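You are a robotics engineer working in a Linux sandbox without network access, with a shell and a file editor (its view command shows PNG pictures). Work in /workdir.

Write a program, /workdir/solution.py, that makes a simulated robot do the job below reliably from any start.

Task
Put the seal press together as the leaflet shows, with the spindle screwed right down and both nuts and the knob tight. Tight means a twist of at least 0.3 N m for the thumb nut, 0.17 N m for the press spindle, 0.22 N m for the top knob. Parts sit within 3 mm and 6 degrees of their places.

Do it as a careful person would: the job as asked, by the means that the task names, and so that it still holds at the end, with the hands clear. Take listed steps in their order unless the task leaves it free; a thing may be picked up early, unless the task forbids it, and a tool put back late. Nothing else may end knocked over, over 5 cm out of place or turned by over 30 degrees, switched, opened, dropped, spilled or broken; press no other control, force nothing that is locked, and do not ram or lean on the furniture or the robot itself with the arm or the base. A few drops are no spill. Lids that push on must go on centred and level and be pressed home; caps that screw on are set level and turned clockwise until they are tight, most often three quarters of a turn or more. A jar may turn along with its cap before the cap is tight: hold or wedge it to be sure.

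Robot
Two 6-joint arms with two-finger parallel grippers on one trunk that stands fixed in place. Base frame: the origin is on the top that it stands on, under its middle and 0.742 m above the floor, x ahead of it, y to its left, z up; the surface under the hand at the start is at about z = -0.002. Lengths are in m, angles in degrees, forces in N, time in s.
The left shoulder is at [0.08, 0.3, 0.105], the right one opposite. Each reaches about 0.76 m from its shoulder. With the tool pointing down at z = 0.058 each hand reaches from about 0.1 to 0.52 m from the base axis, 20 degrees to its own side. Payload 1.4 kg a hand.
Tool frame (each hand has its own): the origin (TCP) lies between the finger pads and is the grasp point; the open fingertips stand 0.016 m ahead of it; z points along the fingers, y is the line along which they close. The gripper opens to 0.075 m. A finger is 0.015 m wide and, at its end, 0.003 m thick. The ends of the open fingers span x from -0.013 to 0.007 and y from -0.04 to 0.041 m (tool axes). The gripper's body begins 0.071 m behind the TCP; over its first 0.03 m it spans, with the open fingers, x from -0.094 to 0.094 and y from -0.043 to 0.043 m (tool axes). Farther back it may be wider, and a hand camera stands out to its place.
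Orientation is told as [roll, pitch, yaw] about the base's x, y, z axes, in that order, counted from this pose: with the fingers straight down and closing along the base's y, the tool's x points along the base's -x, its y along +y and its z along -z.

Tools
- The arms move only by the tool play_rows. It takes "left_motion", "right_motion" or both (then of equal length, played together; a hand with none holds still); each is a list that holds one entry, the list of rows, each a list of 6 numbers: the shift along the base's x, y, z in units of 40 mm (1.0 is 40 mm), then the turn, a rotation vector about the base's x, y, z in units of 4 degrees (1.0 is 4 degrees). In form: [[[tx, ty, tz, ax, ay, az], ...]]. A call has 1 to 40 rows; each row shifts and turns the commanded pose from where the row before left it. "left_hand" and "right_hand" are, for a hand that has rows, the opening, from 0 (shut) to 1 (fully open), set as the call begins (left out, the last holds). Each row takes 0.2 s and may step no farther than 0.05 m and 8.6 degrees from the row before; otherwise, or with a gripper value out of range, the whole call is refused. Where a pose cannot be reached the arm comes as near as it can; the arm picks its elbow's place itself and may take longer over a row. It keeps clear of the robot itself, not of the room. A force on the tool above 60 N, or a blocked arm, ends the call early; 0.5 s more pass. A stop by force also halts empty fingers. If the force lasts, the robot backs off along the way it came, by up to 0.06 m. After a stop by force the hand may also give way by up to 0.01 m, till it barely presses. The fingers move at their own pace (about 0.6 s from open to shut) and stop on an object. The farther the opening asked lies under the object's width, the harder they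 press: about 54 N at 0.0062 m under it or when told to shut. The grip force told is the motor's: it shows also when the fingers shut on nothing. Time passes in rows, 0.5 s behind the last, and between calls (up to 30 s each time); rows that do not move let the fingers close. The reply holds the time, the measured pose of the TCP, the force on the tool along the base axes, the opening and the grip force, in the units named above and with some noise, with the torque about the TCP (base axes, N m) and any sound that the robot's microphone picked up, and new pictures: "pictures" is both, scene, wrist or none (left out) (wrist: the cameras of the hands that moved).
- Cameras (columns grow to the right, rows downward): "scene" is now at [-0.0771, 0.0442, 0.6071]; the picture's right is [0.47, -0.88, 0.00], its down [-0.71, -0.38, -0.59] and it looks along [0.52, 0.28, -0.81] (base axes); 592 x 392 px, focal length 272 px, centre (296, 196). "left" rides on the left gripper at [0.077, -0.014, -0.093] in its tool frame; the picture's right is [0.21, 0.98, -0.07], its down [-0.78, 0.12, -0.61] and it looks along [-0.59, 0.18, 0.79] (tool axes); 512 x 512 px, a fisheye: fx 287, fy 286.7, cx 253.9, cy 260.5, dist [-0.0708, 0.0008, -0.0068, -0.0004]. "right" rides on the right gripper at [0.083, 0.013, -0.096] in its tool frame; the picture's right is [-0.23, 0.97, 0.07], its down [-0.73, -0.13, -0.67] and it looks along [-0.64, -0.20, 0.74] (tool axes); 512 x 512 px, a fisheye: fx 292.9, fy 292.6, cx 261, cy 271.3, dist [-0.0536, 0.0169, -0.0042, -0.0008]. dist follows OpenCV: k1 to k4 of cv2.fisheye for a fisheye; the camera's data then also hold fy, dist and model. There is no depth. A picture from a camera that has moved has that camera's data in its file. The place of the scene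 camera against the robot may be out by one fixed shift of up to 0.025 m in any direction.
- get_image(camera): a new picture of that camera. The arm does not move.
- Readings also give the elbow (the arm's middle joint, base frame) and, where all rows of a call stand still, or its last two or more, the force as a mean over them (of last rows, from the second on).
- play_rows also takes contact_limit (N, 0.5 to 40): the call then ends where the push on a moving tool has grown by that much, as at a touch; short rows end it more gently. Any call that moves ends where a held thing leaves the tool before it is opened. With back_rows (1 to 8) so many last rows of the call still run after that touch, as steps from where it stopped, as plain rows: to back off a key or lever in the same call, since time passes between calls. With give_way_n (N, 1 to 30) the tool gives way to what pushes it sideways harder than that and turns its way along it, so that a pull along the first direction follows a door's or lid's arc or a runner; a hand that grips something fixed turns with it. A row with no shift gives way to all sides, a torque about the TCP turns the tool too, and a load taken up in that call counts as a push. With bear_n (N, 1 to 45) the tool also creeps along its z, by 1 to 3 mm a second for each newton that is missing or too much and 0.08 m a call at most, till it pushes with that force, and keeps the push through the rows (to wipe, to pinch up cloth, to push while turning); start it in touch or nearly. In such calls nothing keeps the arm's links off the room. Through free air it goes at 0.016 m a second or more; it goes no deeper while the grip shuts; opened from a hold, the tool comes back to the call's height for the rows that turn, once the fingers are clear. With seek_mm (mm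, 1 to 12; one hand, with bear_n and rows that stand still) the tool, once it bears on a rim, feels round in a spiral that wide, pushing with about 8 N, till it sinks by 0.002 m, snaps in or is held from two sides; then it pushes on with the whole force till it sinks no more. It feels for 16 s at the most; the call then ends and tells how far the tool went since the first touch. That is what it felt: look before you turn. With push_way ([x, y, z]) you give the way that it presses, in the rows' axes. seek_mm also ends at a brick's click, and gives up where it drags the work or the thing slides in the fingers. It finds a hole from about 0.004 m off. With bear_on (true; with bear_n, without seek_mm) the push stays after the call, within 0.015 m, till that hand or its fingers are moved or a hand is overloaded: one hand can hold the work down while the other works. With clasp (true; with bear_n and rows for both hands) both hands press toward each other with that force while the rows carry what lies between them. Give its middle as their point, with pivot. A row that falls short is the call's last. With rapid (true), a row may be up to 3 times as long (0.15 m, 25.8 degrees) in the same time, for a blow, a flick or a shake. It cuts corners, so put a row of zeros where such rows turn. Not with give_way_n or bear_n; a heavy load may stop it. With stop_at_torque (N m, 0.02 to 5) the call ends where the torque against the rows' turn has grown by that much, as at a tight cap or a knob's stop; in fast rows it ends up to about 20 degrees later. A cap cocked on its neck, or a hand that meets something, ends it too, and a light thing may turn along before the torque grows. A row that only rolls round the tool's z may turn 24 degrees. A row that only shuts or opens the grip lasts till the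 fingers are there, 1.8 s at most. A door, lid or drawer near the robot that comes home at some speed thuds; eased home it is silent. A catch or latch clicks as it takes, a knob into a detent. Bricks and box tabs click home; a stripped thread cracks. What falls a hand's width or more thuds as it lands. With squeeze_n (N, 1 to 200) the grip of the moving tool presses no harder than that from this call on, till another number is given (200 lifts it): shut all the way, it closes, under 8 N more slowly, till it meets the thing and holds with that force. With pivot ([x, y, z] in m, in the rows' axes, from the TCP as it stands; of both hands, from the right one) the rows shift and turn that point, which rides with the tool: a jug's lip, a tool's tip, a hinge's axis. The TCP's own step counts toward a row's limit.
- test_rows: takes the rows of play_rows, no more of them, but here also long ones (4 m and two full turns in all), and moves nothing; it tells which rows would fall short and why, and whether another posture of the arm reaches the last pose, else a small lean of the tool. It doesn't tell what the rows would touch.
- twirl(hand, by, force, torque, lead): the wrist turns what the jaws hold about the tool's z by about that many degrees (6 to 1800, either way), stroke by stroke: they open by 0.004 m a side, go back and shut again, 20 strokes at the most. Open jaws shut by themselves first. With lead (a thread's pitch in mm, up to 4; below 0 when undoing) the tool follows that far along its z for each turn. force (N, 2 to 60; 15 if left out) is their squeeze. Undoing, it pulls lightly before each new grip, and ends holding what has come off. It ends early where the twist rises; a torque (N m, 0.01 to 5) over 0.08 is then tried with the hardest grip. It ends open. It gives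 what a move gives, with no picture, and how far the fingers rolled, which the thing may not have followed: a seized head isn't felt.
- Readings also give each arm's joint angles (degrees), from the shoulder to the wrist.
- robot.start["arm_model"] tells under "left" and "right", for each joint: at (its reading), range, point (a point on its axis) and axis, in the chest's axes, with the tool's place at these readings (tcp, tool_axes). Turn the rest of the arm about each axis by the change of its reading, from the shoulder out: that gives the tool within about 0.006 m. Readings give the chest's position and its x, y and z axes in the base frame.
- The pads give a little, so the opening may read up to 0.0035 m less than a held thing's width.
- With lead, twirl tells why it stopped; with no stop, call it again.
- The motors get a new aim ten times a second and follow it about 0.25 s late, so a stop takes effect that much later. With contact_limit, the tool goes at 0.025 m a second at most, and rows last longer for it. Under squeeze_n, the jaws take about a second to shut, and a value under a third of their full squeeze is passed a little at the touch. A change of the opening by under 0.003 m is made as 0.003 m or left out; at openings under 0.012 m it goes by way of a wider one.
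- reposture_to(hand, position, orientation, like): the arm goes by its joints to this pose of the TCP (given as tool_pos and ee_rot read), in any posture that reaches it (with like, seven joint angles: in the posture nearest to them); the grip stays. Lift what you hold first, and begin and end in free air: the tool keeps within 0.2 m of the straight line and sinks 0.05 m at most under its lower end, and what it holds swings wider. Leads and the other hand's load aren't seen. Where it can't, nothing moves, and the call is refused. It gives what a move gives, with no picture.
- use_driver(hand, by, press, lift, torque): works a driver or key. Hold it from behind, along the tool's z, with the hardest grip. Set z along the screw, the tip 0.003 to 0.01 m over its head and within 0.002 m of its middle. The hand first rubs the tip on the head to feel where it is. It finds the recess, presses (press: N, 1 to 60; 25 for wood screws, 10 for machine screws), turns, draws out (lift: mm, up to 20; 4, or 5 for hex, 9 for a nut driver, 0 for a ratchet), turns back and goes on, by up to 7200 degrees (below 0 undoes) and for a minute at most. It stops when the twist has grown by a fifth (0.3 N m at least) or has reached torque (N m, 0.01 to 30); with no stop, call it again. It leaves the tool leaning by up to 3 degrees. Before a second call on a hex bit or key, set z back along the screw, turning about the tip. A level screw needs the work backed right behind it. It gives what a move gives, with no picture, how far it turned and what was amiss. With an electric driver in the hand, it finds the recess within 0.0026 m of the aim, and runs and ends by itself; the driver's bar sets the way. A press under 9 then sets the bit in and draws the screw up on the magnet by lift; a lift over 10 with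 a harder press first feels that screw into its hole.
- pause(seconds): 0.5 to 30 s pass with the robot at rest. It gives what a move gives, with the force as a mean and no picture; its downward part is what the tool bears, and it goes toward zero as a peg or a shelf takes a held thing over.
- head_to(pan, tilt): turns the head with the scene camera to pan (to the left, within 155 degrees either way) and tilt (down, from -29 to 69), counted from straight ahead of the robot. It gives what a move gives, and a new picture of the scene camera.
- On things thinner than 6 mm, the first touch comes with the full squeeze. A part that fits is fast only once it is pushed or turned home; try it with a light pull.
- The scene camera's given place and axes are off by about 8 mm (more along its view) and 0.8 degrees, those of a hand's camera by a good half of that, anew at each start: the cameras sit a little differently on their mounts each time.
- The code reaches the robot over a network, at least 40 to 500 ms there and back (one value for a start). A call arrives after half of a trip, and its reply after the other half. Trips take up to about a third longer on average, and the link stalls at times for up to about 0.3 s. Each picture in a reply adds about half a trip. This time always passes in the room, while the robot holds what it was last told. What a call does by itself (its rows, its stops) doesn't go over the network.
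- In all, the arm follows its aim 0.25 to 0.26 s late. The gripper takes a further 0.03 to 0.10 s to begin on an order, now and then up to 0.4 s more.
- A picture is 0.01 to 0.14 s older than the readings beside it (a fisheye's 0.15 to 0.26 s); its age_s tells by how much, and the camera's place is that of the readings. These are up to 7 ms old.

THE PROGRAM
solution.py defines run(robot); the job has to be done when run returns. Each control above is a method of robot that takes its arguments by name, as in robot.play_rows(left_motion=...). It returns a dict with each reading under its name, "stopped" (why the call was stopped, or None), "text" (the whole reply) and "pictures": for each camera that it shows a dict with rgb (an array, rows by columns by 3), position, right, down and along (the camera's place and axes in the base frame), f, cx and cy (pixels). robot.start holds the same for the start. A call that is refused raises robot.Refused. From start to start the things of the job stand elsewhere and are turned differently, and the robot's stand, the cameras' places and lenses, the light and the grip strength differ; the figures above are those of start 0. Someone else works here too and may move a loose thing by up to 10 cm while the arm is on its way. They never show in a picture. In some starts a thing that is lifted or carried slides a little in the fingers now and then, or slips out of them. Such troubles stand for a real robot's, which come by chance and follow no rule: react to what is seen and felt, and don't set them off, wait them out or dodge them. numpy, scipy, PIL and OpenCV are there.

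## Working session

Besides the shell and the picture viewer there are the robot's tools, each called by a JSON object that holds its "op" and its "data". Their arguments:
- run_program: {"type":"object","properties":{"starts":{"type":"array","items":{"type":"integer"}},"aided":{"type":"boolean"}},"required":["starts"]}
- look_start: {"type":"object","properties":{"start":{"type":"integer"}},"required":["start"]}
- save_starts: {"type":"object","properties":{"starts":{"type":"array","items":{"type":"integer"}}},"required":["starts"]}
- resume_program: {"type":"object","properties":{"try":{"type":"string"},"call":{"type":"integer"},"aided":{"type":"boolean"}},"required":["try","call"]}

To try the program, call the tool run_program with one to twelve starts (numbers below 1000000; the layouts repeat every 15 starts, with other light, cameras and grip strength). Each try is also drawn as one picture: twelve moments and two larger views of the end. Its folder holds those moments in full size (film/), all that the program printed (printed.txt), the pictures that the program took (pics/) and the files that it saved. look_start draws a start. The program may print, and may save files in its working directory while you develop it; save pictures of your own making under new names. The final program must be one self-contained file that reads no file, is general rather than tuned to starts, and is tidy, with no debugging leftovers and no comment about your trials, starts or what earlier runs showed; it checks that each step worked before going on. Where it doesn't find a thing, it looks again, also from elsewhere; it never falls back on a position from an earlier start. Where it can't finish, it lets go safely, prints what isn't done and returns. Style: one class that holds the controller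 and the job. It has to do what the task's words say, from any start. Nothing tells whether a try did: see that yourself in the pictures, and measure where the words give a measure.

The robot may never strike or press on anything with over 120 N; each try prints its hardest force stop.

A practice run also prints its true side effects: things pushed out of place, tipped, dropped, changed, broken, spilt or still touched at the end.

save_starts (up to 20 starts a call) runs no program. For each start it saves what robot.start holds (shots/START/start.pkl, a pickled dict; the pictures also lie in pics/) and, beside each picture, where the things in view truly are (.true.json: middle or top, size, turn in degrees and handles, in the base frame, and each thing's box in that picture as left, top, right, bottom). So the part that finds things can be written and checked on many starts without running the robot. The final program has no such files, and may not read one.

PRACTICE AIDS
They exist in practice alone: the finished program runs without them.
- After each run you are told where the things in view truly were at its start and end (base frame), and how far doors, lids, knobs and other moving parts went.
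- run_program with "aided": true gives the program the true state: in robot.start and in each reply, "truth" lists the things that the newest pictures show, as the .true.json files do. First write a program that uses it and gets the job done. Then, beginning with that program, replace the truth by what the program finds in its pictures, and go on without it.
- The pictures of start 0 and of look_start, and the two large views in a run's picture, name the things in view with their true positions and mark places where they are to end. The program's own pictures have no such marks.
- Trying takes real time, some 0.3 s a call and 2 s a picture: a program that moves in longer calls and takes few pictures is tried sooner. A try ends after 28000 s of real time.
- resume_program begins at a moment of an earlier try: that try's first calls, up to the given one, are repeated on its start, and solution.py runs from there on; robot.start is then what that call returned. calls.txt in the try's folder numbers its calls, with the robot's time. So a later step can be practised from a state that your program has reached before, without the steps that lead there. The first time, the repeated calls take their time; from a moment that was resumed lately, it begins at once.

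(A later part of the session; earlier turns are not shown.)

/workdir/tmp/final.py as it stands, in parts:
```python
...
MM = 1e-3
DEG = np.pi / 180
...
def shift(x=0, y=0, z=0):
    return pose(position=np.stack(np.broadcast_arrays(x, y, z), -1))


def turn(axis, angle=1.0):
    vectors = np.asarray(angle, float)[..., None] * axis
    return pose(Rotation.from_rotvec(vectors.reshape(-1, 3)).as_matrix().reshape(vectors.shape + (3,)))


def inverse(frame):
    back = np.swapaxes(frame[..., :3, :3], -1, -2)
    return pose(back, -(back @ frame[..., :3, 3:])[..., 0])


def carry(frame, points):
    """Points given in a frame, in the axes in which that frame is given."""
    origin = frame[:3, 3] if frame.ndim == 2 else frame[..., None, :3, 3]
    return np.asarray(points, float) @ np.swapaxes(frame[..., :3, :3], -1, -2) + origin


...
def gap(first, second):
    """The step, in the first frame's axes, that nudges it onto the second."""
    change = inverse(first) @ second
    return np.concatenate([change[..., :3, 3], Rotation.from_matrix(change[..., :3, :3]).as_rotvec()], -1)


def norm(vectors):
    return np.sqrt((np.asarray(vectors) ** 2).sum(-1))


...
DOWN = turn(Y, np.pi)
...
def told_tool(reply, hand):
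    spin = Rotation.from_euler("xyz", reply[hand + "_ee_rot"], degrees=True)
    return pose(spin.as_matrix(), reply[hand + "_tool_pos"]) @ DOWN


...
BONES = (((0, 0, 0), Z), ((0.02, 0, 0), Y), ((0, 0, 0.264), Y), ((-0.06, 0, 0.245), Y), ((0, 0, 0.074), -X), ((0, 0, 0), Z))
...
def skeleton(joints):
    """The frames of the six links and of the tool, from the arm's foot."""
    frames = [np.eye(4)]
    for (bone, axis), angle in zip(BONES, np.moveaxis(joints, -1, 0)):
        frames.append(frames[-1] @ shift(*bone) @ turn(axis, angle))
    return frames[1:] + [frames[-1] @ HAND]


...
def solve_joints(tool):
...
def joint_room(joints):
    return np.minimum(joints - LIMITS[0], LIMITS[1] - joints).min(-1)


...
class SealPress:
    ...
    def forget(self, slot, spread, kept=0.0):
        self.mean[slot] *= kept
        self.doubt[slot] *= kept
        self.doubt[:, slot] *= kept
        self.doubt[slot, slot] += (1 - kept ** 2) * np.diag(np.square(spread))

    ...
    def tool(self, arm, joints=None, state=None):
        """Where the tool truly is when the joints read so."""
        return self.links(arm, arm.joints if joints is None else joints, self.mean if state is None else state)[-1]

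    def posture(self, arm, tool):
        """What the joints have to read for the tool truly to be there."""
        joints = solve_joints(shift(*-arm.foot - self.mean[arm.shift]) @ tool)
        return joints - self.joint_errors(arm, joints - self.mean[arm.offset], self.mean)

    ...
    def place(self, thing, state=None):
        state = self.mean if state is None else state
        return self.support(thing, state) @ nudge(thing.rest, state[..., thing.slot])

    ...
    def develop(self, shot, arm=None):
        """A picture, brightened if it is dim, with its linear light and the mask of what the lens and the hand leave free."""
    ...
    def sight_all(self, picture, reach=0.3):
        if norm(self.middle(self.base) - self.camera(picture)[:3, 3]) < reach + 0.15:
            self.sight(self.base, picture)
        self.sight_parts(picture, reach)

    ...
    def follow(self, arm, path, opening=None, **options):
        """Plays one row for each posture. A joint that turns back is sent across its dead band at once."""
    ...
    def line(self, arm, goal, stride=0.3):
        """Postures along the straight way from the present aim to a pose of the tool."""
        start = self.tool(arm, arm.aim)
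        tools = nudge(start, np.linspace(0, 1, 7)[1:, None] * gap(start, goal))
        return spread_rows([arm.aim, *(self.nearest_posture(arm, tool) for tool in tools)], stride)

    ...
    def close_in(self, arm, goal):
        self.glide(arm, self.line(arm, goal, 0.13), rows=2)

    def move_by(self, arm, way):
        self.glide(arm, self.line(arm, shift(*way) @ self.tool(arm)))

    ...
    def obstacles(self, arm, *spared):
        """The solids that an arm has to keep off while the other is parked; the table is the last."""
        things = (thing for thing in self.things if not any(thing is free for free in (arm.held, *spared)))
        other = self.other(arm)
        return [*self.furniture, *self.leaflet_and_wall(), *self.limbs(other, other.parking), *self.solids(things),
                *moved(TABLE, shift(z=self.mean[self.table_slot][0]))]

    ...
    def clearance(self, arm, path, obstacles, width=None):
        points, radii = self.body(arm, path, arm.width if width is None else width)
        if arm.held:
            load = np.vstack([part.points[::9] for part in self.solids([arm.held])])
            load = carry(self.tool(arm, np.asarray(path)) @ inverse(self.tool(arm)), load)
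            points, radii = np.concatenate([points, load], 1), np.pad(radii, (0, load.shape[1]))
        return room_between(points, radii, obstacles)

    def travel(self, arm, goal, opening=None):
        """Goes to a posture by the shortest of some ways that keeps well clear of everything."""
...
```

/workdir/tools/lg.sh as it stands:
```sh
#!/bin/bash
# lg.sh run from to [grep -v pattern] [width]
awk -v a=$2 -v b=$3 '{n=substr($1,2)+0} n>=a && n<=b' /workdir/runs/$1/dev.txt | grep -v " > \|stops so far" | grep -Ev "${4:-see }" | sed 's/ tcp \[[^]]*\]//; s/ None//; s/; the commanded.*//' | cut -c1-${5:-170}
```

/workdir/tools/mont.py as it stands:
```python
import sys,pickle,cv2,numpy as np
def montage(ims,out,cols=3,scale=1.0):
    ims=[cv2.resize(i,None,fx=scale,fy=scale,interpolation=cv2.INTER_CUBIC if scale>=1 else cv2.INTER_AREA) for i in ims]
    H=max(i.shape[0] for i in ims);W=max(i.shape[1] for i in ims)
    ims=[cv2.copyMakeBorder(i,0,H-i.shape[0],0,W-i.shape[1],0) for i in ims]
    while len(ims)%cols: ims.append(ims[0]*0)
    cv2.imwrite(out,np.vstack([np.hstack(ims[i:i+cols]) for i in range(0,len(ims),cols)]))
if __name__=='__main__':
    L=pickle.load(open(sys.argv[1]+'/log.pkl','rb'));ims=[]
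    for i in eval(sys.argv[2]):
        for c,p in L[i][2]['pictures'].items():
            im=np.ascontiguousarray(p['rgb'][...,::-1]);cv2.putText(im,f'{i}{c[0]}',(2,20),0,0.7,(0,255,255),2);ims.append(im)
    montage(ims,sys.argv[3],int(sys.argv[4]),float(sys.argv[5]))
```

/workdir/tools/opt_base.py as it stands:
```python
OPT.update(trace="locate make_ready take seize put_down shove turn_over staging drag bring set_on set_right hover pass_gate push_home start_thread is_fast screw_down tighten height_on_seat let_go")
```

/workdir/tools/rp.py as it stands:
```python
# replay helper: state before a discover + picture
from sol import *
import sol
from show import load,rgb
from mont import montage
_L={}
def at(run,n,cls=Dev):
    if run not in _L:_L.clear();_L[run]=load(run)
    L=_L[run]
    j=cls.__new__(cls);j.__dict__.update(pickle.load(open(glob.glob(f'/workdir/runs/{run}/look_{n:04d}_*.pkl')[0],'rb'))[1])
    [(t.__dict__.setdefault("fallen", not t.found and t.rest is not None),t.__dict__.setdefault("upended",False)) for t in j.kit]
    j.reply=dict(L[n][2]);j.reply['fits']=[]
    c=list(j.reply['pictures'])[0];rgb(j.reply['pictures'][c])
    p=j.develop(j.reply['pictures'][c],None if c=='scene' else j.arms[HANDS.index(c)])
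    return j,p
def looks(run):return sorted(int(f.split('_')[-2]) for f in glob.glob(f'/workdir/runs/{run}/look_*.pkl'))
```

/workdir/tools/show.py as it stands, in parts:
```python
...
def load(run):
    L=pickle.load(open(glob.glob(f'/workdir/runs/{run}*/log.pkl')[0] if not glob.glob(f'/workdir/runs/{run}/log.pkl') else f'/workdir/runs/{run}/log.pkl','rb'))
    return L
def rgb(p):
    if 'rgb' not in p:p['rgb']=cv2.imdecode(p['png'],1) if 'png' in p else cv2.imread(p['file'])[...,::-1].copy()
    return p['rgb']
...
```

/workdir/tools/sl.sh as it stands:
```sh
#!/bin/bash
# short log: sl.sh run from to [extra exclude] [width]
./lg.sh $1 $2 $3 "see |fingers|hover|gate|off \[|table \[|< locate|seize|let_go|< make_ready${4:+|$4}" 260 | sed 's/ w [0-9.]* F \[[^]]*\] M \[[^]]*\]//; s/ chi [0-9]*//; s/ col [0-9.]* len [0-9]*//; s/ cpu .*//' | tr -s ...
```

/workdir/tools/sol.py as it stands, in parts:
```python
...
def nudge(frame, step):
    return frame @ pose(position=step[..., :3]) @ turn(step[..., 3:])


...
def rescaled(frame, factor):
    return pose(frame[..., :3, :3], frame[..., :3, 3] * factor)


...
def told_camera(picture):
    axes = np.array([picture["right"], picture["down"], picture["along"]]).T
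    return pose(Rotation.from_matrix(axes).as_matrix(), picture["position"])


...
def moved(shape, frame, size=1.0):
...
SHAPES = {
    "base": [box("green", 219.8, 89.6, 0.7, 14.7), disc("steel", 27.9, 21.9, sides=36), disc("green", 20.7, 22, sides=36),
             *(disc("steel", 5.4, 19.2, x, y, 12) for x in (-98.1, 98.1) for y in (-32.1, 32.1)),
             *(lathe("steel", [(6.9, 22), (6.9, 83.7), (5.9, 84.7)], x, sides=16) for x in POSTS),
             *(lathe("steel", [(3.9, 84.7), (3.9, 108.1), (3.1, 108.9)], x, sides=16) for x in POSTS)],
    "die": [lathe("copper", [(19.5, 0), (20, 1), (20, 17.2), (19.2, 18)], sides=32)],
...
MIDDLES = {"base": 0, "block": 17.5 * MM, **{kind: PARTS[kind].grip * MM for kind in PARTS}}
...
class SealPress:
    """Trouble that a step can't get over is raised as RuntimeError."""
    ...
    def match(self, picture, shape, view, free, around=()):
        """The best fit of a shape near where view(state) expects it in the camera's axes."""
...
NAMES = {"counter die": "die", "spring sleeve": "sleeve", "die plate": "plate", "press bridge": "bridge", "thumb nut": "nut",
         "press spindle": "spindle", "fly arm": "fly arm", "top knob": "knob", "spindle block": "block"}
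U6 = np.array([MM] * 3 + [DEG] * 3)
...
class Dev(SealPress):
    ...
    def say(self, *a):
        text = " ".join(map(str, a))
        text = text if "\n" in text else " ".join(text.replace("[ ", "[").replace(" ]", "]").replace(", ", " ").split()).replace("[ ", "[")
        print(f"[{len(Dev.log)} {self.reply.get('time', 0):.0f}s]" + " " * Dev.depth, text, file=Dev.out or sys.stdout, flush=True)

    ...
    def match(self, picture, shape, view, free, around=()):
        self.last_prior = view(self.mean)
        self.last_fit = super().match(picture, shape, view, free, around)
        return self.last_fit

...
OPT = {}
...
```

View /workdir/tmp/a.png

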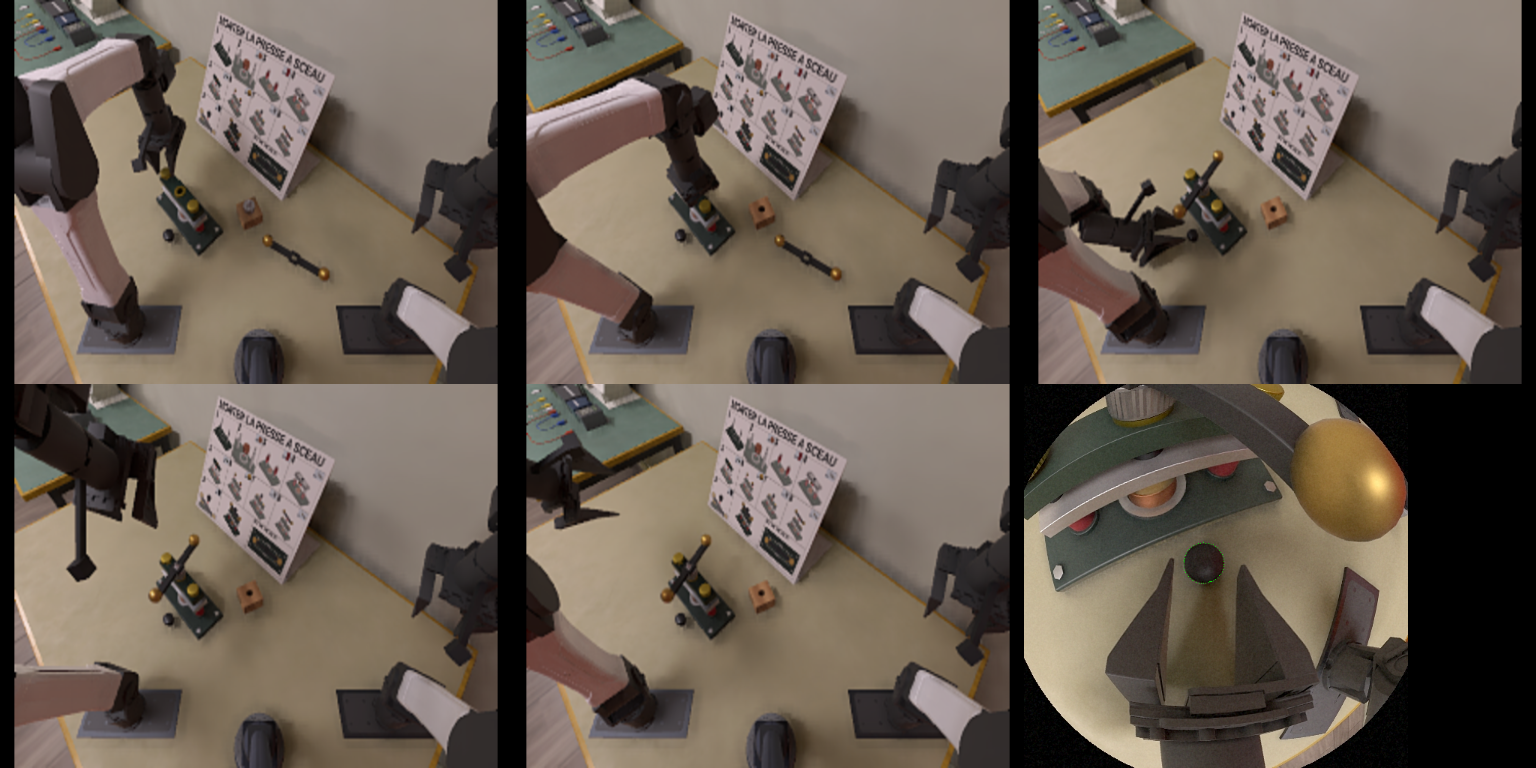

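```bash
cd /workdir/tools && cat > jt.py <<'EOF'
# joint torques where the force is high: jt.py run hand [limit]
from rp import *
run,hand=sys.argv[1:3];L=load(run);foot=np.array(L[0][2]['chest position'])+[*L[0][2]['arm_model'][hand]['point'][0][:2],0]
a,b=map(int,sys.argv[4:6])
for i,(n,k,r) in enumerate(L):
    F,M=np.array(r[hand+'_force']),np.array(r[hand+'_ft_torque'])
    if norm(F)<float(sys.argv[3]) or not a<=i<=b:continue
    J=solve_joints(shift(*-foot)@told_tool(r,hand));fr=skeleton(J)
    tau=[(fr[q][:3,:3]@BONES[q][1])@(M+np.cross(fr[-1][:3,3]-fr[q][:3,3],F)) for q in range(6)]
    print(i,(J/DEG).round(),F,np.array(tau),r[hand+'_tool_pos'])
EOF
python3 jt.py 036_start1105 left 12 719 1594 | head -12; python3 jt.py 036_start1105 left 0 728 729; python3 - <<'EOF'
from rp import *
j,p=at('036_start1105',721);L=load('036_start1105');arm=p['arm']
print({k:v for k,v in L[0][2]['arm_model']['left'].items() if k in('range','at')})
r=L[728][2];j.reply=r;arm.joints=solve_joints(shift(*-arm.foot)@told_tool(r,'left'));arm.width=r['left_grip_width'];rgb(r['pictures']['left'])
j.forget(arm.drift,[1*DEG]*6)
p=j.develop(r['pictures']['left'],arm);T0=j.tool(arm);j.sight_all(p);T=j.tool(arm)
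print(gap(T0,T)/U6, carry(inverse(j.place(j.base))@T,[[-.094,-.043,-.071],[-.094,.043,-.071]])/MM, r['left_joint angles'])
EOF
```

```text
730 [ 35.   1. 151.  45. -41. -61.] [-6.1  5.7 18.6] [ 1.49 -3.09 -2.54  0.28  0.03  0.08] [0.2404, 0.2581, 0.0207]
791 [ 32.   9. 143.  51. -38. -51.] [-4.7  7.7 16.3] [ 1.88 -3.22 -2.57  0.19  0.13  0.07] [0.2415, 0.2589, 0.0201]
792 [ 31.   9. 143.  51. -38. -52.] [-9.3 12.7 22.9] [ 2.99 -4.47 -3.2   0.39  0.64  0.13] [0.2411, 0.2574, 0.0193]
851 [ 31.  10. 142.  52. -38. -51.] [-4.7  8.1 14.5] [ 1.92 -2.96 -2.35  0.14  0.31  0.06] [0.2424, 0.2593, 0.0204]
852 [ 31.  10. 142.  52. -38. -51.] [-7.7 11.7 23.3] [ 2.85 -4.62 -3.42  0.39  0.34  0.09] [0.2418, 0.2582, 0.0195]
912 [ 33.   5. 147.  48. -40. -56.] [-7.7  9.8 22.6] [ 2.47 -4.17 -3.36  0.25  0.32  0.04] [0.2407, 0.2583, 0.0205]
979 [ 35.   1. 151.  45. -41. -61.] [-8.6  7.1 20.4] [ 1.78 -3.31 -2.44  0.46  0.27  0.11] [0.2411, 0.2581, 0.0208]
1048 [ 33.   7. 145.  50. -39. -54.] [-7.2  9.5 20.1] [ 2.26 -3.83 -2.92  0.3   0.41  0.11] [0.2416, 0.2594, 0.0202]
1115 [ 33.   6. 146.  49. -39. -55.] [-6.8  9.2 20.6] [ 2.3  -3.83 -3.14  0.21  0.26  0.03] [0.24, 0.2589, 0.0202]
1182 [ 35.   2. 149.  46. -40. -59.] [-8.4  9.5 22.4] [ 2.31 -3.88 -3.26  0.26  0.3   0.1 ] [0.2405, 0.2597, 0.0202]
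1250 [ 33.   5. 147.  48. -40. -56.] [-8.4 10.9 22.9] [ 2.61 -4.2  -3.38  0.28  0.36  0.1 ] [0.2404, 0.2587, 0.0201]
1317 [ 34.   4. 148.  47. -40. -57.] [-6.9  8.5 20.4] [ 2.05 -3.66 -3.02  0.23  0.19  0.12] [0.2409, 0.2584, 0.0204]
728 [ 38.  -1. 148.  51. -40. -57.] [0.4 1.3 0.9] [ 0.21 -0.14 -0.43 -0.08  0.   -0.04] [0.2389, 0.2673, 0.0351]
729 [ 36.  -0. 149.  49. -40. -59.] [-0.5  1.   2.4] [ 0.12 -0.21 -0.26  0.2  -0.11 -0.02] [0.2396, 0.2633, 0.0288]
{'at': [-62.15, 21.36, 0.0, 80.92, 77.67, 90.31, -61.49], 'range': [[-148.0, 173.0], [-88.0, 118.0], [0.0, 0.0], [2.0, 175.0], [-88.0, 88.0], [2.0, 178.0], [-118.0, 118.0]]}
[0 1114s] see base no sc 0.77 sh 1.00 len 683 d 0.19 chi 51 [1.3 -3.1 -6.1 -4.8 -3.1 0.4]
[0 1114s] see bridge OK sc 0.79 sh 0.81 len 345 d 0.12 chi 1 [-0.6 0.3 -2.2 0.7 -0.6 0.1] err [-2.2 -0.9 0.5] true [0.317 0.21 0.091] yaw -135.0 tilt 0
[0 1114s] see fly arm OK sc 0.67 sh 0.43 len 316 d 0.09 chi 5 [0.6 0.8 0.4 0.7 0.3 -0.4] err [-3. -0.1 1.5] true [0.317 0.21 0.136] yaw 156.0 tilt 0
[0 1114s] see plate OK sc 0.95 sh 1.00 len 438 d 0.15 chi 2 [-0.5 0.1 -0.6 -0.1 0.1 0.1] err [-2.6 -0.5 -0.2] true [0.317 0.21 0.055] yaw -135.0 tilt 0
[0 1114s] see die no sc 0.80 sh 1.00 len 10 d 0.17 chi -1 [-0.9 -0. 0.4 -0.1 0.4 -0.1] err [-2.2 -0.7 0.3] true [0.317 0.21 0.023] yaw -121.0 tilt 8
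[0 1114s] see sleeve OK sc 0.92 sh 1.00 len 52 d 0.17 chi 2 [-0.9 0.2 0.2 0.2 0.3 0.3] err [-2.1 -1.4 0.5] true [0.361 0.254 0.035] yaw 25.0 tilt 0
[0 1114s] see sleeve OK sc 0.99 sh 1.00 len 56 d 0.18 chi 1 [0.2 -0.3 0.1 -0.1 -0.1 -0.1] err [-2.6 -0.6 0.6] true [0.273 0.167 0.035] yaw -136.0 tilt 0
[0 1114s] see nut no sc 0.99 sh 0.20 len 42 d 0.12 chi -1 [-0. -0. -0.4 -0.2 -0.2 0.2] err [-1.9 -0.6 -0.7] true [0.361 0.254 0.106] yaw 67.0 tilt 0
[0 1114s] see nut no sc 0.89 sh 0.27 len 24 d 0.13 chi -1 [-0.4 0.6 0. -0.1 0.1 -0.3] err [-2.3 -0.9 -0.5] true [0.273 0.167 0.106] yaw -94.0 tilt 0
[0 1114s] see spindle OK sc 0.81 sh 0.61 len 115 d 0.12 chi 2 [0.2 0.4 -0.1 -0.2 -0. 0.] err [-1.8 -0.7 0.9] true [0.317 0.21 0.106] yaw 66.0 tilt 0
[ 1.43 -0.8  -0.38  0.1   0.45 -0.21] [[ 85.3  171.79  28.02]
 [  9.3  212.04  28.44]] [-37.6, -0.8, 0.0, 147.8, 51.4, 50.1, 57.5]
```

```bash
cd /workdir/tools && cat > opt.py <<'EOF'
OPT.update(trace="")
def experiment(j):
    arm = j.worker
    for sign, tilt, side, width in ((1, 45, 0, .043), (1, 38, 0, .043), (1, 55, 0, .043), (1, 45, 0, .02), (1, 45, 10, .043), (1, 45, -10, .043), (1, 0, 0, .043), (-1, 55, 0, .043)):
        best = None
        for yaw, x, y in product(np.arange(0, 360, 10) * DEG, (.24, .3, .36), (.42, .48, .54)):
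            T = shift(x, y) @ turn(Z, yaw) @ turn(X, side * DEG) @ turn(Y, sign * tilt * DEG) @ DOWN
            J = j.posture(arm, shift(z=np.array([.02, .08])) @ T)
            c = np.abs(J[:, 4]).max() + .2 * np.abs(J[:, 5]).max() + 10 * (joint_room(J).min() < 3 * DEG) + 10 * (j.clearance(arm, J, j.obstacles(arm)[:-1], width).min() < .03)
            if best is None or c < best[0]:
                best = c, T
        T = best[1]
        j.travel(arm, j.posture(arm, shift(z=.08) @ T), width)
        j.close_in(arm, shift(z=.062) @ T)
        table = j.mean[j.table_slot][0]
        for z in np.arange(.06, 0, -.0015):
            F0, M0 = np.array(j.reply[arm.hand + "_force"]), np.array(j.reply[arm.hand + "_ft_torque"])
            j.follow(arm, j.line(arm, shift(z=z) @ T, .1))
            F = np.array(j.reply[arm.hand + "_force"])
            if F[2] > 10:
                break
        P = j.tool(arm)
        j.say("EXP", sign, tilt, side, width, "c", round(best[0], 1), "J", (arm.joints / DEG).round(), "up", P[2, :3], "h", round((P[2, 3] - table) / MM, 1), "model", round(j.clearance(arm, [arm.joints], j.obstacles(arm)[-1:])[0] / MM, 1), F, j.reply[arm.hand + "_ft_torque"])
        j.move_by(arm, .06 * Z)
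OPT["experiment"] = experiment
EOF
sed -n 718,720p ../runs/036_start1105/calls.txt | cut -c1-100
```

```text
718 1093.0 s play_rows
719 1093.8 s play_rows
720 1096.6 s play_rows
```

{"op": "resume_program", "data": {"try": "036_start1105", "call": 719, "aided": true}}

```text
start 1105: the program ran to its end; ended at 1315 s after 241 calls; force stops 0; side effects: none; picture: runs/037_start1105/film.png
truly, at the start (base frame, m): counter die middle [0.096, 0.003, 0.005], turned -123.0 degrees; spring sleeve middle [0.167, 0.353, 0.013], turned -7.0 degrees; spring sleeve middle [0.654, 0.269, 0.013], turned 40.0 degrees; die plate middle [0.517, 0.397, 0.013], turned 158.0 degrees; press bridge middle [0.4, 0.494, 0.007], turned -173.0 degrees; fly arm middle [0.205, -0.097, 0.009], turned 61.0 degrees; thumb nut middle [0.17, 0.127, 0.004], turned 145.0 degrees; thumb nut middle [0.091, 0.115, 0.004], turned -99.0 degrees; press spindle middle [0.316, 0.027, 0.034], turned -170.0 degrees; top knob middle [0.255, 0.252, 0.01], turned 85.0 degrees; spindle block middle [0.316, 0.027, 0.013], turned -156.0 degrees; leaflet middle [0.596, 0.014, 0.139], turned -135.0 degrees
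truly, at the end (base frame, m): counter die middle [0.317, 0.21, 0.023], turned -121.0 degrees; spring sleeve middle [0.273, 0.167, 0.035], turned -136.0 degrees; die plate middle [0.317, 0.21, 0.055], turned -135.0 degrees; press bridge middle [0.317, 0.21, 0.091], turned -135.0 degrees; fly arm middle [0.317, 0.21, 0.136], turned 156.0 degrees; thumb nut middle [0.273, 0.167, 0.106], turned -94.0 degrees; thumb nut middle [0.361, 0.254, 0.106], turned 67.0 degrees; press spindle middle [0.317, 0.21, 0.106], turned 66.0 degrees; top knob middle [0.255, 0.252, 0.01], turned 85.0 degrees; spindle block middle [0.317, 0.026, 0.013], turned -156.0 degrees
```

```bash
cd /workdir && grep "EXP\|Error" runs/037_start1105/dev.txt | cut -c1-200
```

```text
[29 1122s] EXP 1 45 0 0.043 c 0.6 J [64. 27. 119. 68. -29. -32.] up [0.71 0. -0.71] h 29.4 model 13.1 [1.2 3.3 11.9] [1.11 0.59 -0.3]
[68 1156s] EXP 1 38 0 0.043 c 0.5 J [59. 26. 117. 66. -22. -30.] up [0.62 0. -0.79] h 17.1 model 2.8 [-0.7 0.2 10.7] [1.07 0.37 -0.05]
[86 1174s] EXP 1 55 0 0.043 c 0.9 J [74. 24. 128. 66. -42. -37.] up [0.82 -0. -0.57] h 46.9 model 10.7 [-0.2 2.7 10.6] [0.79 0.8 -0.34]
[116 1201s] EXP 1 45 0 0.02 c 0.6 J [64. 27. 119. 68. -29. -32.] up [0.71 0.01 -0.7] h 29.6 model 12.7 [1. 4. 13.2] [1.36 0.69 -0.3]
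[143 1225s] EXP 1 45 10 0.043 c 0.7 J [66. 25. 121. 69. -29. -44.] up [0.7 0.17 -0.7] h 35.7 model 14.4 [-2.2 -0.9 11.8] [1.29 0.31 0.14]
[168 1248s] EXP 1 45 -10 0.043 c 0.6 J [63. 27. 116. 71. -30. -19.] up [0.7 -0.17 -0.69] h 36.7 model 14.7 [1. 1.1 10.1] [1.04 0.47 -0.31]
[206 1282s] EXP 1 0 0 0.043 c 0.0 J [46. 9. 120. 48. 2. -0.] up [-0.01 0. -1. ] h 16.0 model 1.4 [3.1 2.2 13.2] [0.07 0.23 -0.07]
[240 1313s] EXP -1 55 0 0.043 c 0.0 J [31. -7. 154. -25. 0. 5.] up [-0.82 0. -0.57] h 22.2 model -13.0 [-2.3 -0.5 11.6] [-1.05 1.44 -0.06]
```

```bash
cd /workdir/tools && cp opt_base.py opt.py; ./sl.sh 036_start81 457 680 "" 150 | tail -32; echo; sed -n 780,818p ../runs/036_start81/dev.txt | grep -v "see \(nut\|sleeve\|plate\|die\|knob\)" | sed 's/ M \[[^]]*\]//' | tr -s ' ' | cut -c1-200
```

```text
[457 938s] === MARK recovered
[457 938s] < height_on_seat [0.331 -0.02 0.058] yaw -23.0 tilt 0
[459 942s] FOUND spindle True face 0 sc 0.57 [345. -37. 44.] err [13.8 -16.3 -21.3] true [0.331 -0.02 0.058] yaw -23.0 tilt 0
[461 949s] not found ['spindle']
[463 955s] FOUND spindle True face 0 sc 0.58 [343. -33. 41.] err [12.1 -12.6 -24.6] true [0.331 -0.02 0.058] yaw -23.0 tilt 0
[465 962s] not found ['spindle']
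[467 972s] not found ['spindle']
[469 978s] not found ['spindle']
[471 986s] FOUND spindle True face 0 sc 0.87 [334. -19. 65.] err [3.2 0.3 0.2] true [0.331 -0.02 0.058] yaw -23.0 tilt 0
[473 992s] FOUND spindle True face 0 sc 0.54 [338. -32. 41.] err [6.5 -11.6 -24.5] true [0.331 -0.02 0.058] yaw -23.0 tilt 0
[484 1014s] < take part [-243.8 -85.4 45.2] tilt [2.3 -2.6] yaw -74.2 [0.331 -0.019 0.096] yaw -23.0 tilt 0
[486 1019s] < bring [-0.4 0.2 72.2] part [1.4 0.2 120.2] tilt [0.2 0.1] yaw -45.1 [0.24 0.201 0.167] yaw 6.0 tilt 3
[503 1043s] < push_home part [-0.5 -0.5 84.7] tilt [-0. 0.1] yaw -44.9 [0.241 0.199 0.133] yaw 6.0 tilt 3
[504 1045s] TEXT ['heard: thud']
[505 1046s] < set_on [0.206 0.212 0.012] yaw 140.0 tilt 107
[511 1060s] < height_on_seat [0.206 0.212 0.012] yaw 140.0 tilt 107
[513 1065s] FOUND spindle True face 90 sc 0.66 [201. 209. 11.] err [2.3 -2.2 -1.1] true [0.206 0.212 0.012] yaw 140.0 tilt 107
[515 1072s] not found ['spindle']
[526 1093s] < take part [20.4 52.1 49.4] tilt [-16.3 54.9] yaw -81.2 [0.187 0.205 0.041] yaw 139.0 tilt 107
[565 1146s] < bring [-0.5 0.1 72.1] part [5.2 -4.3 117.8] tilt [-1.6 0.4] yaw 179.6 [0.265 0.197 0.133] yaw 115.0 tilt 16

[682 1331s] see spindle held OK sc 0.67 sh 0.72 len 225 d 0.18 chi 0 [-0.5 -0.1 0.2 -0.2 0.7 0.] err [2.5 -0.4 7.2] true [0.261 0.193 0.125] yaw 115.0 tilt 13
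[682 1331s] see base OK sc 0.81 sh 0.51 len 320 d 0.29 chi 3 [0. 1.1 -0.8 0.1 -0.2 -0.3]
[682 1331s] see bridge OK sc 0.96 sh 0.46 len 107 d 0.21 chi 1 [0. -0.3 0.2 -0. 0. -0.3] err [2.1 0.4 2.1] true [0.262 0.191 0.084] yaw 89.0 tilt 0
[684 1335s] see spindle held OK sc 0.69 sh 0.72 len 226 d 0.18 chi 0 [-0.4 0.4 0.4 0.6 0.4 -0.2] err [1.7 -0.9 6.7] true [0.26 0.193 0.126] yaw 115.0 tilt 13
[684 1335s] see base OK sc 0.83 sh 0.52 len 323 d 0.29 chi 5 [-0.8 1.1 -0.7 0.1 -0.1 -0.4]
[684 1335s] see bridge OK sc 0.94 sh 0.46 len 123 d 0.21 chi 2 [-0.6 -0.1 -0.3 -0.1 -0.1 -0.3] err [2.1 0.4 2.1] true [0.262 0.191 0.084] yaw 89.0 tilt 0
[686 1339s] < hover None w 28.3 F [0.1 1.3 6.1] tcp [259.3 198.2 144.] part [1.1 4.6 111.] tilt [0. 0.] yaw 179.7 [0.257 0.194 0.126] yaw 115.0 tilt 13
[692 1348s] > hover left [-3.7 -1.8 104.6] 0.0007 1
[694 1351s] see spindle held OK sc 0.62 sh 0.72 len 225 d 0.18 chi 0 [-0.2 -0.1 -0. -0.1 0.4 -0.] err [3. 0. 6.6] true [0.259 0.187 0.125] yaw 114.0 tilt 13
[694 1351s] see base OK sc 0.79 sh 0.55 len 324 d 0.29 chi 6 [0.7 -0.2 -1.4 -0.1 -0.3 -0.4]
[694 1351s] see bridge OK sc 0.95 sh 0.47 len 141 d 0.21 chi 2 [-0.2 -0.3 -0.6 0.1 -0.2 -0.2] err [2.1 0.4 2.1] true [0.262 0.191 0.084] yaw 89.0 tilt 0
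[696 1355s] < hover None w 28.3 F [-0.6 -1.4 4.7] tcp [264.7 193.3 142.5] part [-3.8 -1.1 109.4] tilt [-0.3 -0.1] yaw 179.7 [0.262 0.188 0.124] yaw 115.0 tilt 13
[702 1364s] < pass_gate [-3.7 -1.8 72.1] w 28.3 F [0.2 -4.1 4.2] tcp [265. 192.6 135.8] part [-5.1 -1.5 102.5] tilt [0.5 -0.1] yaw 179.6 [0.263 0.187 0.118] yaw 115.0 tilt 11
[702 1364s] > push_home left [-3.7 -1.8 87.3]
[711 1376s] > hover left [-3.7 -1.8 93.4] 0.0007 1
[713 1379s] see spindle held OK sc 0.60 sh 0.71 len 216 d 0.18 chi 1 [0.7 -0.2 -1.2 0. -0.3 -0.1] err [3.1 0.3 6.9] true [0.263 0.188 0.112] yaw 115.0 tilt 9
[713 1379s] see base OK sc 0.75 sh 0.43 len 277 d 0.28 chi 4 [1.2 -0.9 -1.1 -0.2 -0.3 0.]
[713 1379s] see bridge OK sc 0.93 sh 0.56 len 164 d 0.19 chi 1 [-0.1 -0.3 -0.4 0. -0.1 -0.1] err [2.1 0.4 2.1] true [0.262 0.191 0.084] yaw 89.0 tilt 0
[715 1383s] STOPPED play_rows stopped in row 5 (left hand): the force on the tool passed its limit at 60 N (the readings are from after the stop); the commanded pose is now the measured one
[715 1383s] !!! TROUBLE the left arm stopped in row 5 (left hand): the force on the tool passed its limit at 60 N (the readings are from after the stop); the commanded pose is now the measured one @ f
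[718 1387s] > put_down left [378.2 366.8 11.2]
[719 1395s] > hover left [175.4 -112.6 21.3] 0.0050 0
[720 1398s] < hover None w 28.3 F [0.4 -0.8 0.3] tcp [337.2 367.5 27.5] part [185.1 -121.1 24.9] tilt [-0.4 57.2] yaw 99.4 [0.354 0.368 0.018] yaw 80.0 tilt 84
[726 1405s] > let_go left False
[728 1409s] < let_go None w 40.5 F [0.9 -0.3 -2.4] tcp [345.5 369.4 61.]
[728 1409s] < put_down None w 40.5 F [0.9 -0.3 -2.4] tcp [345.5 369.4 61.]
[728 1409s] === MARK recovered cpu 114 wall 1705
```

```bash
cd /workdir/tools && cat > hs.py <<'EOF'
import glob,re,numpy as np,collections
np.set_printoptions(precision=2,suppress=True)
D=collections.defaultdict(list)
for f in sorted(glob.glob('/workdir/runs/0[23][5-8]*/dev.txt')):
    run=f.split('/')[-2];n=0
    for l in open(f):
        if '> take' in l:n+=1
        m=re.search(r'\[(\d+) .*see (.*) held (OK|no) sc ([\d.]+)',l)
        if m:D[m[2]].append((run,n,int(m[1]),float(m[4])))
for k,v in D.items():
    g=collections.defaultdict(list)
    for run,n,c,s in v:g[run,n].append((c,s))
    med=sorted((np.median([s for c,s in x]),r[0][:3]+'_'+r[0][9:],x[0][0]) for r,x in g.items())
    print(k,np.percentile([x[3] for x in v],[1,5,25,50,75]),' '.join('%.2f:%s@%d'%m for m in med[:7]))
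EOF
python3 hs.py; grep "spindle held" ../runs/036_start81/dev.txt | cut -c1-60 | head -8
```

```text
plate [0.73 0.79 0.84 0.87 0.9 ] 0.77:028_67@176 0.79:028_72@164 0.81:036_82@338 0.81:027_60@193 0.81:028_75@203 0.82:035_1035@166 0.82:036_1105@282
die [0.82 0.87 0.92 0.95 0.97] 0.80:036_86@77 0.90:036_84@33 0.90:035_1105@28 0.91:027_61@26 0.91:036_83@26 0.91:027_65@26 0.91:035_1013@26
sleeve [0.38 0.75 0.81 0.84 0.87] 0.69:028_73@105 0.71:028_70@61 0.75:036_1063@140 0.76:027_61@130 0.76:028_76@110 0.78:027_53@58 0.78:027_54@112
bridge [0.53 0.71 0.77 0.8  0.83] 0.71:036_81@258 0.71:035_1061@208 0.72:027_61@250 0.72:035_1026@225 0.73:035_1063@232 0.74:027_56@211 0.74:028_75@249
nut [0.64 0.78 0.9  0.95 0.98] 0.63:027_62@475 0.65:028_70@317 0.73:036_82@504 0.78:035_1063@368 0.82:028_67@254 0.82:027_65@354 0.83:028_70@484
spindle [0.45 0.57 0.67 0.73 0.8 ] 0.46:036_81@484 0.49:027_59@402 0.49:028_76@454 0.51:028_77@410 0.52:028_74@433 0.61:028_76@475 0.63:027_62@649
fly arm [0.73 0.76 0.8  0.83 0.86] 0.74:028_69@614 0.75:035_1061@562 0.76:028_67@578 0.78:027_61@606 0.78:035_1002@648 0.78:035_1026@526 0.78:035_1035@575
knob [0.67 0.75 0.87 0.92 0.97] 0.76:035_1105@644 0.81:035_1035@615 0.83:027_59@561 0.86:027_61@645 0.86:036_1063@817 0.87:027_63@573 0.87:028_77@576
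[450 927s]  see spindle held OK sc 0.85 sh 0.75 len 265 d 0.
[484 1014s]  see spindle held no sc 0.33 sh 0.74 len 268 d 0
[484 1014s]  see spindle held OK sc 0.53 sh 0.75 len 247 d 0
[486 1019s]  see spindle held OK sc 0.45 sh 0.73 len 244 d 0
[488 1022s]    see spindle held OK sc 0.46 sh 0.73 len 245 d
[490 1026s]    see spindle held OK sc 0.46 sh 0.74 len 247 d
[526 1093s]  see spindle held OK sc 0.51 sh 0.71 len 212 d 0
[565 1146s]  see spindle held OK sc 0.61 sh 0.75 len 217 d 0
```

```bash
cd /workdir/tools && cat > hw.py <<'EOF'
# wide hypotheses for a held part: hw.py part parts kind
from rp import *
part,parts,kind=int(sys.argv[1]),int(sys.argv[2]),sys.argv[3]
runs=[r.split('/')[-1] for g in ('027*','028*','035*','036*') for r in sorted(glob.glob('/workdir/runs/'+g))]
R=[]
for run in runs[part::parts]:
    L=load(run);last=-99;cnt=0
    for i,(n,k,r) in enumerate(L):
        F=[f for f in r.get('fits',[]) if f['held'] and f['kind']==kind]
        if not F:continue
        cnt=cnt+1 if i-last<12 else 0;last=i
        if cnt>2:continue
        f=F[0];p=dict(r['pictures'][f['camera']]);im=rgb(p)
        im=cv2.convertScaleAbs(im,alpha=130/np.clip(np.percentile(im.mean(2),70),80,130));p['light']=cv2.GaussianBlur((im/np.float32(160))**2.2,(0,0),0.7)
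        free=cv2.imdecode(f['free'],0);around=[q for kk,T in f['around'] for q in moved(SHAPES[kk],T)]
        tool=inverse(told_camera(p))@told_tool(r,f['camera'])
        j=SealPress.__new__(SealPress);j.mean=np.zeros(6);out=[]
        T=[t for t in r['truth'] if NAMES.get(t['name'])==kind];top=max(q.corners[:,2].max() for q in SHAPES[kind])*f['size']
        if not T:continue
        for pitch,spread in ((0,(.7,.7,.7,.5,.5,.5)),(0,(4,1,4,1,5,1)),(-15,(4,1,4,1,5,1)),(15,(4,1,4,1,5,1)),(0,(10,1,10,1,5,1))):
            P=tool@turn(Y,pitch*DEG)@inverse(tool)@rescaled(f['prior'],f['size'])
            back,pivot=(inverse(tool)@P)[:3,:3].T,Z*MIDDLES[kind]
            st=np.block([[back,np.cross(pivot,back.T).T],[0*back,back]])*spread*U6;j.doubt=st@st.T
            fit=j.match(p,SHAPES[kind],lambda s:rescaled(nudge(P,s),1/f['size']),free,around)
            if fit is None:out.append((0,99,99));continue
            W=f['eye']@rescaled(fit.frame,f['size']);c=carry(W,[0,0,top/2]);t=min(T,key=lambda t:norm(t['centre']-c))
            out.append((fit.score,norm(c-t['centre']-W[:3,2]*.007*(kind=='spindle'))/MM,np.arccos(W[2,2].clip(-1,1))/DEG-t['tilt']))
        R.append((run,i,np.array(out)))
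pickle.dump(R,open(f'/workdir/tmp/hw{part}.pkl','wb'))
EOF
export OMP_NUM_THREADS=1 OPENBLAS_NUM_THREADS=1; time (timeout 550 python3 hw.py 0 2 spindle & timeout 550 python3 hw.py 1 2 spindle; wait) 2>&1 | tail -5; cat > hx.py <<'EOF'
from sol import *
R=sum((pickle.load(open(f'/workdir/tmp/hw{i}.pkl','rb')) for i in (0,1)),[])
print(len(R))
for run,i,o in sorted(R,key=lambda r:r[2][0,0]-r[2][1:,0].max())[:22]:
    print(run[:3],run[9:],i,' | '.join('%.2f %2.0f %3.0f'%tuple(x) for x in o))
EOF
python3 hx.py
```

```text
203
036 81 484 0.35 32   2 | 0.51 40   9 | 0.48 28  21 | 0.40 29  20 | 0.69  5   2
028 74 433 0.40  9  12 | 0.71  7  -1 | 0.72  7  -1 | 0.71  7  -1 | 0.72  7  -1
027 56 593 0.46  9  -4 | 0.72 10   1 | 0.50 12  24 | 0.72 10   1 | 0.72 10   1
027 59 402 0.48 11  10 | 0.68  5  -1 | 0.52 25  25 | 0.67  5  -1 | 0.67  5  -1
027 59 428 0.67  7  -1 | 0.83 11   2 | 0.82 11   0 | 0.84 12   3 | 0.86 12   3
036 81 486 0.45 43  -3 | 0.48 47   3 | 0.51 51  14 | 0.49 41   7 | 0.62  5   0
028 76 479 0.60  8  -2 | 0.74 13   0 | 0.70 16   2 | 0.74 13  10 | 0.77 13   3
027 63 427 0.72  6  -0 | 0.87  9   3 | 0.87  9   3 | 0.87  9   3 | 0.87  9   3
028 76 454 0.50  7  -0 | 0.65  9  -0 | 0.65  9  -0 | 0.65  9  -0 | 0.65  9  -0
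028 76 477 0.61  6  -2 | 0.75 12  -2 | 0.70 13  -1 | 0.75 12   5 | 0.75 12  -2
036 82 757 0.60 12   2 | 0.74 12   7 | 0.74 12   7 | 0.73 12   7 | 0.74 12   7
027 57 447 0.68  7   0 | 0.81 11   0 | 0.68 20  15 | 0.79 11   1 | 0.77 11  -0
036 87 499 0.62  6  -0 | 0.75 12  -0 | 0.72 12   0 | 0.69 13   8 | 0.72 12  -1
036 81 526 0.51  3 -16 | 0.54 13  -7 | 0.65  8  -2 | 0.57  9 -28 | 0.55 15 -23
036 81 488 0.46 43  -3 | 0.50 52  18 | 0.50 52  11 | 0.48 47   2 | 0.59 13  -2
036 81 565 0.59  2 -13 | 0.63  9   8 | 0.71  7   0 | 0.66 21  -3 | 0.71  7   0
027 62 734 0.73 10  -0 | 0.84  9   1 | 0.84  9   1 | 0.79  8  -6 | 0.84  9   1
028 71 484 0.73 10  -2 | 0.83  7  -0 | 0.84  7  -0 | 0.83  7  -0 | 0.83  7  -0
036 81 713 0.60  3  -8 | 0.67 11  12 | 0.69 11  12 | 0.72 17   8 | 0.70  5   1
036 87 501 0.65  8  -0 | 0.76 13   2 | 0.75 13   2 | 0.70 14  13 | 0.70 11   3
028 71 523 0.74 10  -2 | 0.84  8  -0 | 0.84  8  -0 | 0.84  8  -0 | 0.84  8  -0
036 81 694 0.62  3 -12 | 0.70  9   7 | 0.72  7  -0 | 0.71 20   2 | 0.68  9   7
real	2m43.850s
user	4m45.893s
sys	0m0.560s
```

```bash
cd /workdir/tools && python3 - <<'EOF'
from show import *
np.set_printoptions(precision=2,suppress=True,linewidth=150)
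L=load('036_start81')
for i in range(706,718):
    n,k,r=L[i];m=np.array(k['left_motion'][0]);print(i,len(m),m.sum(0)*[40,40,40,4,4,4],r['left_tool_pos'],r['left_ee_rot'],r['left_force'],r['left_ft_torque'])
print(np.array(L[715][1]['left_motion'][0])*[40,40,40,4,4,4]);print(L[715][2]['left_joint angles'])
EOF
```

```text
706 1 [ 1.65  0.36 -4.25  0.1  -0.45 -0.  ] [0.2613, 0.1942, 0.1254] [3.1, 46.2, 92.0] [-2.4, -0.2, 7.3] [0.0, -0.03, -0.03]
707 1 [-0.14 -0.02 -1.72  0.    0.04 -0.  ] [0.2607, 0.1938, 0.1248] [3.3, 46.5, 92.3] [-0.2, 2.3, 9.3] [0.04, 0.08, -0.06]
708 9 [-0.23 -0.14  1.65  0.05 -0.54  0.01] [0.2609, 0.1944, 0.1251] [2.5, 46.1, 91.5] [1.7, 1.0, 5.0] [-0.34, 0.14, -0.09]
709 1 [-1.61 -0.33  5.17 -0.15  0.74 -0.  ] [0.2607, 0.194, 0.1262] [2.6, 45.7, 91.4] [-0.8, -4.1, -2.8] [-0.32, -0.07, 0.02]
710 1 [ 0.15  0.05 -1.62  0.02 -0.03 -0.  ] [0.2608, 0.194, 0.126] [2.6, 45.5, 91.4] [-2.4, -2.8, 1.6] [-0.27, -0.02, -0.02]
711 1 [ 1.24  0.28 -4.13  0.01 -0.03 -0.  ] [0.261, 0.1944, 0.125] [3.0, 45.8, 91.8] [-0.6, 0.1, 7.8] [-0.04, 0.0, -0.04]
712 5 [ 2.41  0.41  5.32 -0.34 -0.62  0.15] [0.2619, 0.1951, 0.1255] [2.5, 45.4, 91.1] [-1.9, -5.5, 2.5] [-0.1, 0.01, -0.07]
713 1 [0. 0. 0. 0. 0. 0.] [0.262, 0.1952, 0.1255] [2.5, 45.4, 91.2] [-1.6, -4.6, 1.5] [-0.23, 0.0, -0.04]
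714 5 [ 0.53  0.83  1.53  0.2  -0.23  0.62] [0.2619, 0.1972, 0.1256] [1.8, 44.6, 91.3] [-1.1, -4.9, 1.7] [-0.18, 0.01, -0.03]
715 5 [ 0.43 -1.44  1.44 -0.62  0.28 -0.1 ] [0.26, 0.1973, 0.1226] [2.6, 43.6, 91.1] [0.2, 0.8, -0.5] [0.01, 0.08, 0.02]
716 2 [-1.89 -0.4  10.71 -0.03  0.17 -0.  ] [0.2603, 0.1986, 0.1296] [1.7, 42.8, 90.6] [1.4, -0.5, -3.5] [0.01, -0.01, 0.04]
717 2 [-0.11 -0.02 11.03  0.   -0.01 -0.  ] [0.2596, 0.1985, 0.141] [1.9, 42.9, 90.7] [-0.1, 0.9, -2.9] [-0.02, -0.04, 0.03]
[[-5.23 -1.07  1.79  0.7  -0.24 -1.94]
 [-1.52 -0.68  1.73  0.12 -0.29 -0.59]
 [ 0.    0.    0.    0.    0.    0.  ]
 [ 5.65  0.22 -1.6  -1.13  0.62  1.91]
 [ 1.53  0.09 -0.47 -0.32  0.19  0.52]]
[-12.1, -6.8, 0.0, 129.7, 70.8, 48.1, 72.7]
```

```bash
cd /workdir/tools && sed -i 's/for pitch,spread in (.*/for pitch,spread in ((0,(.7,.7,.7,.5,.5,.5)),(0,(8,1,8,1,9,1)),(0,(6,1,6,1,12,1))):/; s/out.append((0,99,99))/out.append((0,99,99,0,0))/; s/DEG-t\[.tilt.\]))/DEG-t["tilt"],norm(carry(fit.frame,pivot)-carry(f["prior"],pivot))\/MM,norm((fit.frame-f["prior"])[:3,2])\/DEG))/' hw.py && export OMP_NUM_THREADS=1 OPENBLAS_NUM_THREADS=1; time (timeout 550 python3 hw.py 0 2 spindle & timeout 550 python3 hw.py 1 2 spindle; wait) 2>&1 | tail -5; cat > hx.py <<'EOF'
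from sol import *
R=sum((pickle.load(open(f'/workdir/tmp/hw{i}.pkl','rb')) for i in (0,1)),[])
for c in (1,2):
  print()
  for run,i,o in sorted(R,key=lambda r:r[2][0,0]-r[2][c,0]):
    if o[c,0]>o[0,0]+.02 and (o[c,3]>12 or o[c,4]>9):print(run[:3],run[9:],i,' | '.join('%.2f %2.0f %3.0f (%2.0f %2.0f)'%tuple(x) for x in o[[0,c]]))
EOF
python3 hx.py
```

```text
036 81 484 0.35 32   2 ( 1  1) | 0.69  5   2 (30  3)
028 74 433 0.40  9  12 ( 1  1) | 0.72  7  -1 ( 0 13)
027 59 402 0.48 11  10 ( 4  2) | 0.67  5  -1 ( 3 12)
036 81 526 0.51  3 -16 ( 4  1) | 0.66  8  -2 ( 2 15)
036 81 486 0.45 43  -3 ( 2  1) | 0.58 51  18 (15 21)
028 77 410 0.52 12  -3 ( 1  1) | 0.63 13 -13 (12 11)
036 81 569 0.64  3 -13 ( 2  1) | 0.72  6  -0 ( 6 14)
036 81 694 0.62  3 -12 ( 0  0) | 0.70  9   7 (10 20)
036 81 488 0.46 43  -3 ( 2  0) | 0.54 57  15 (28 18)
036 81 682 0.67  2 -13 ( 0  1) | 0.72  7  -1 ( 7 13)
036 81 658 0.68  3 -13 ( 0  1) | 0.72  7  -1 ( 7 13)
036 81 565 0.59  2 -13 ( 3  1) | 0.63  9   8 ( 8 22)
036 81 606 0.68  3 -13 ( 2  1) | 0.72  7   0 ( 7 14)
036 81 618 0.68  3 -13 ( 2  1) | 0.72  6   0 ( 7 14)
036 81 567 0.65  3 -13 ( 3  2) | 0.69  5  -1 ( 5 14)

028 74 433 0.40  9  12 ( 1  1) | 0.71  7  -1 ( 0 13)
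027 59 402 0.48 11  10 ( 4  2) | 0.67  5  -1 ( 3 12)
036 81 484 0.35 32   2 ( 1  1) | 0.51 25  17 (13 18)
036 81 486 0.45 43  -3 ( 2  1) | 0.55 49  17 (12 20)
036 81 694 0.62  3 -12 ( 0  0) | 0.72  7  -0 ( 7 12)
028 77 410 0.52 12  -3 ( 1  1) | 0.62 13 -13 (11 11)
036 81 713 0.60  3  -8 ( 1  0) | 0.68 11  12 (13 21)
036 81 569 0.64  3 -13 ( 2  1) | 0.71  6  -0 ( 5 14)
036 81 488 0.46 43  -3 ( 2  0) | 0.54 32   7 (22 10)
036 81 645 0.63  2 -13 ( 1  1) | 0.69  7  -0 ( 7 14)
036 81 682 0.67  2 -13 ( 0  1) | 0.73  7  -0 ( 7 13)
036 81 567 0.65  3 -13 ( 3  2) | 0.70  5  -1 ( 5 14)
036 81 608 0.66  3 -13 ( 1  2) | 0.70  7  -1 ( 7 13)
036 81 658 0.68  3 -13 ( 0  1) | 0.72  7  -1 ( 7 13)
036 81 606 0.68  3 -13 ( 2  1) | 0.72  7  -0 ( 7 14)
036 81 565 0.59  2 -13 ( 3  1) | 0.63  9   8 ( 8 22)
036 81 618 0.68  3 -13 ( 2  1) | 0.71  6   0 ( 7 14)
real	1m43.022s
user	2m58.998s
sys	0m0.493s
```

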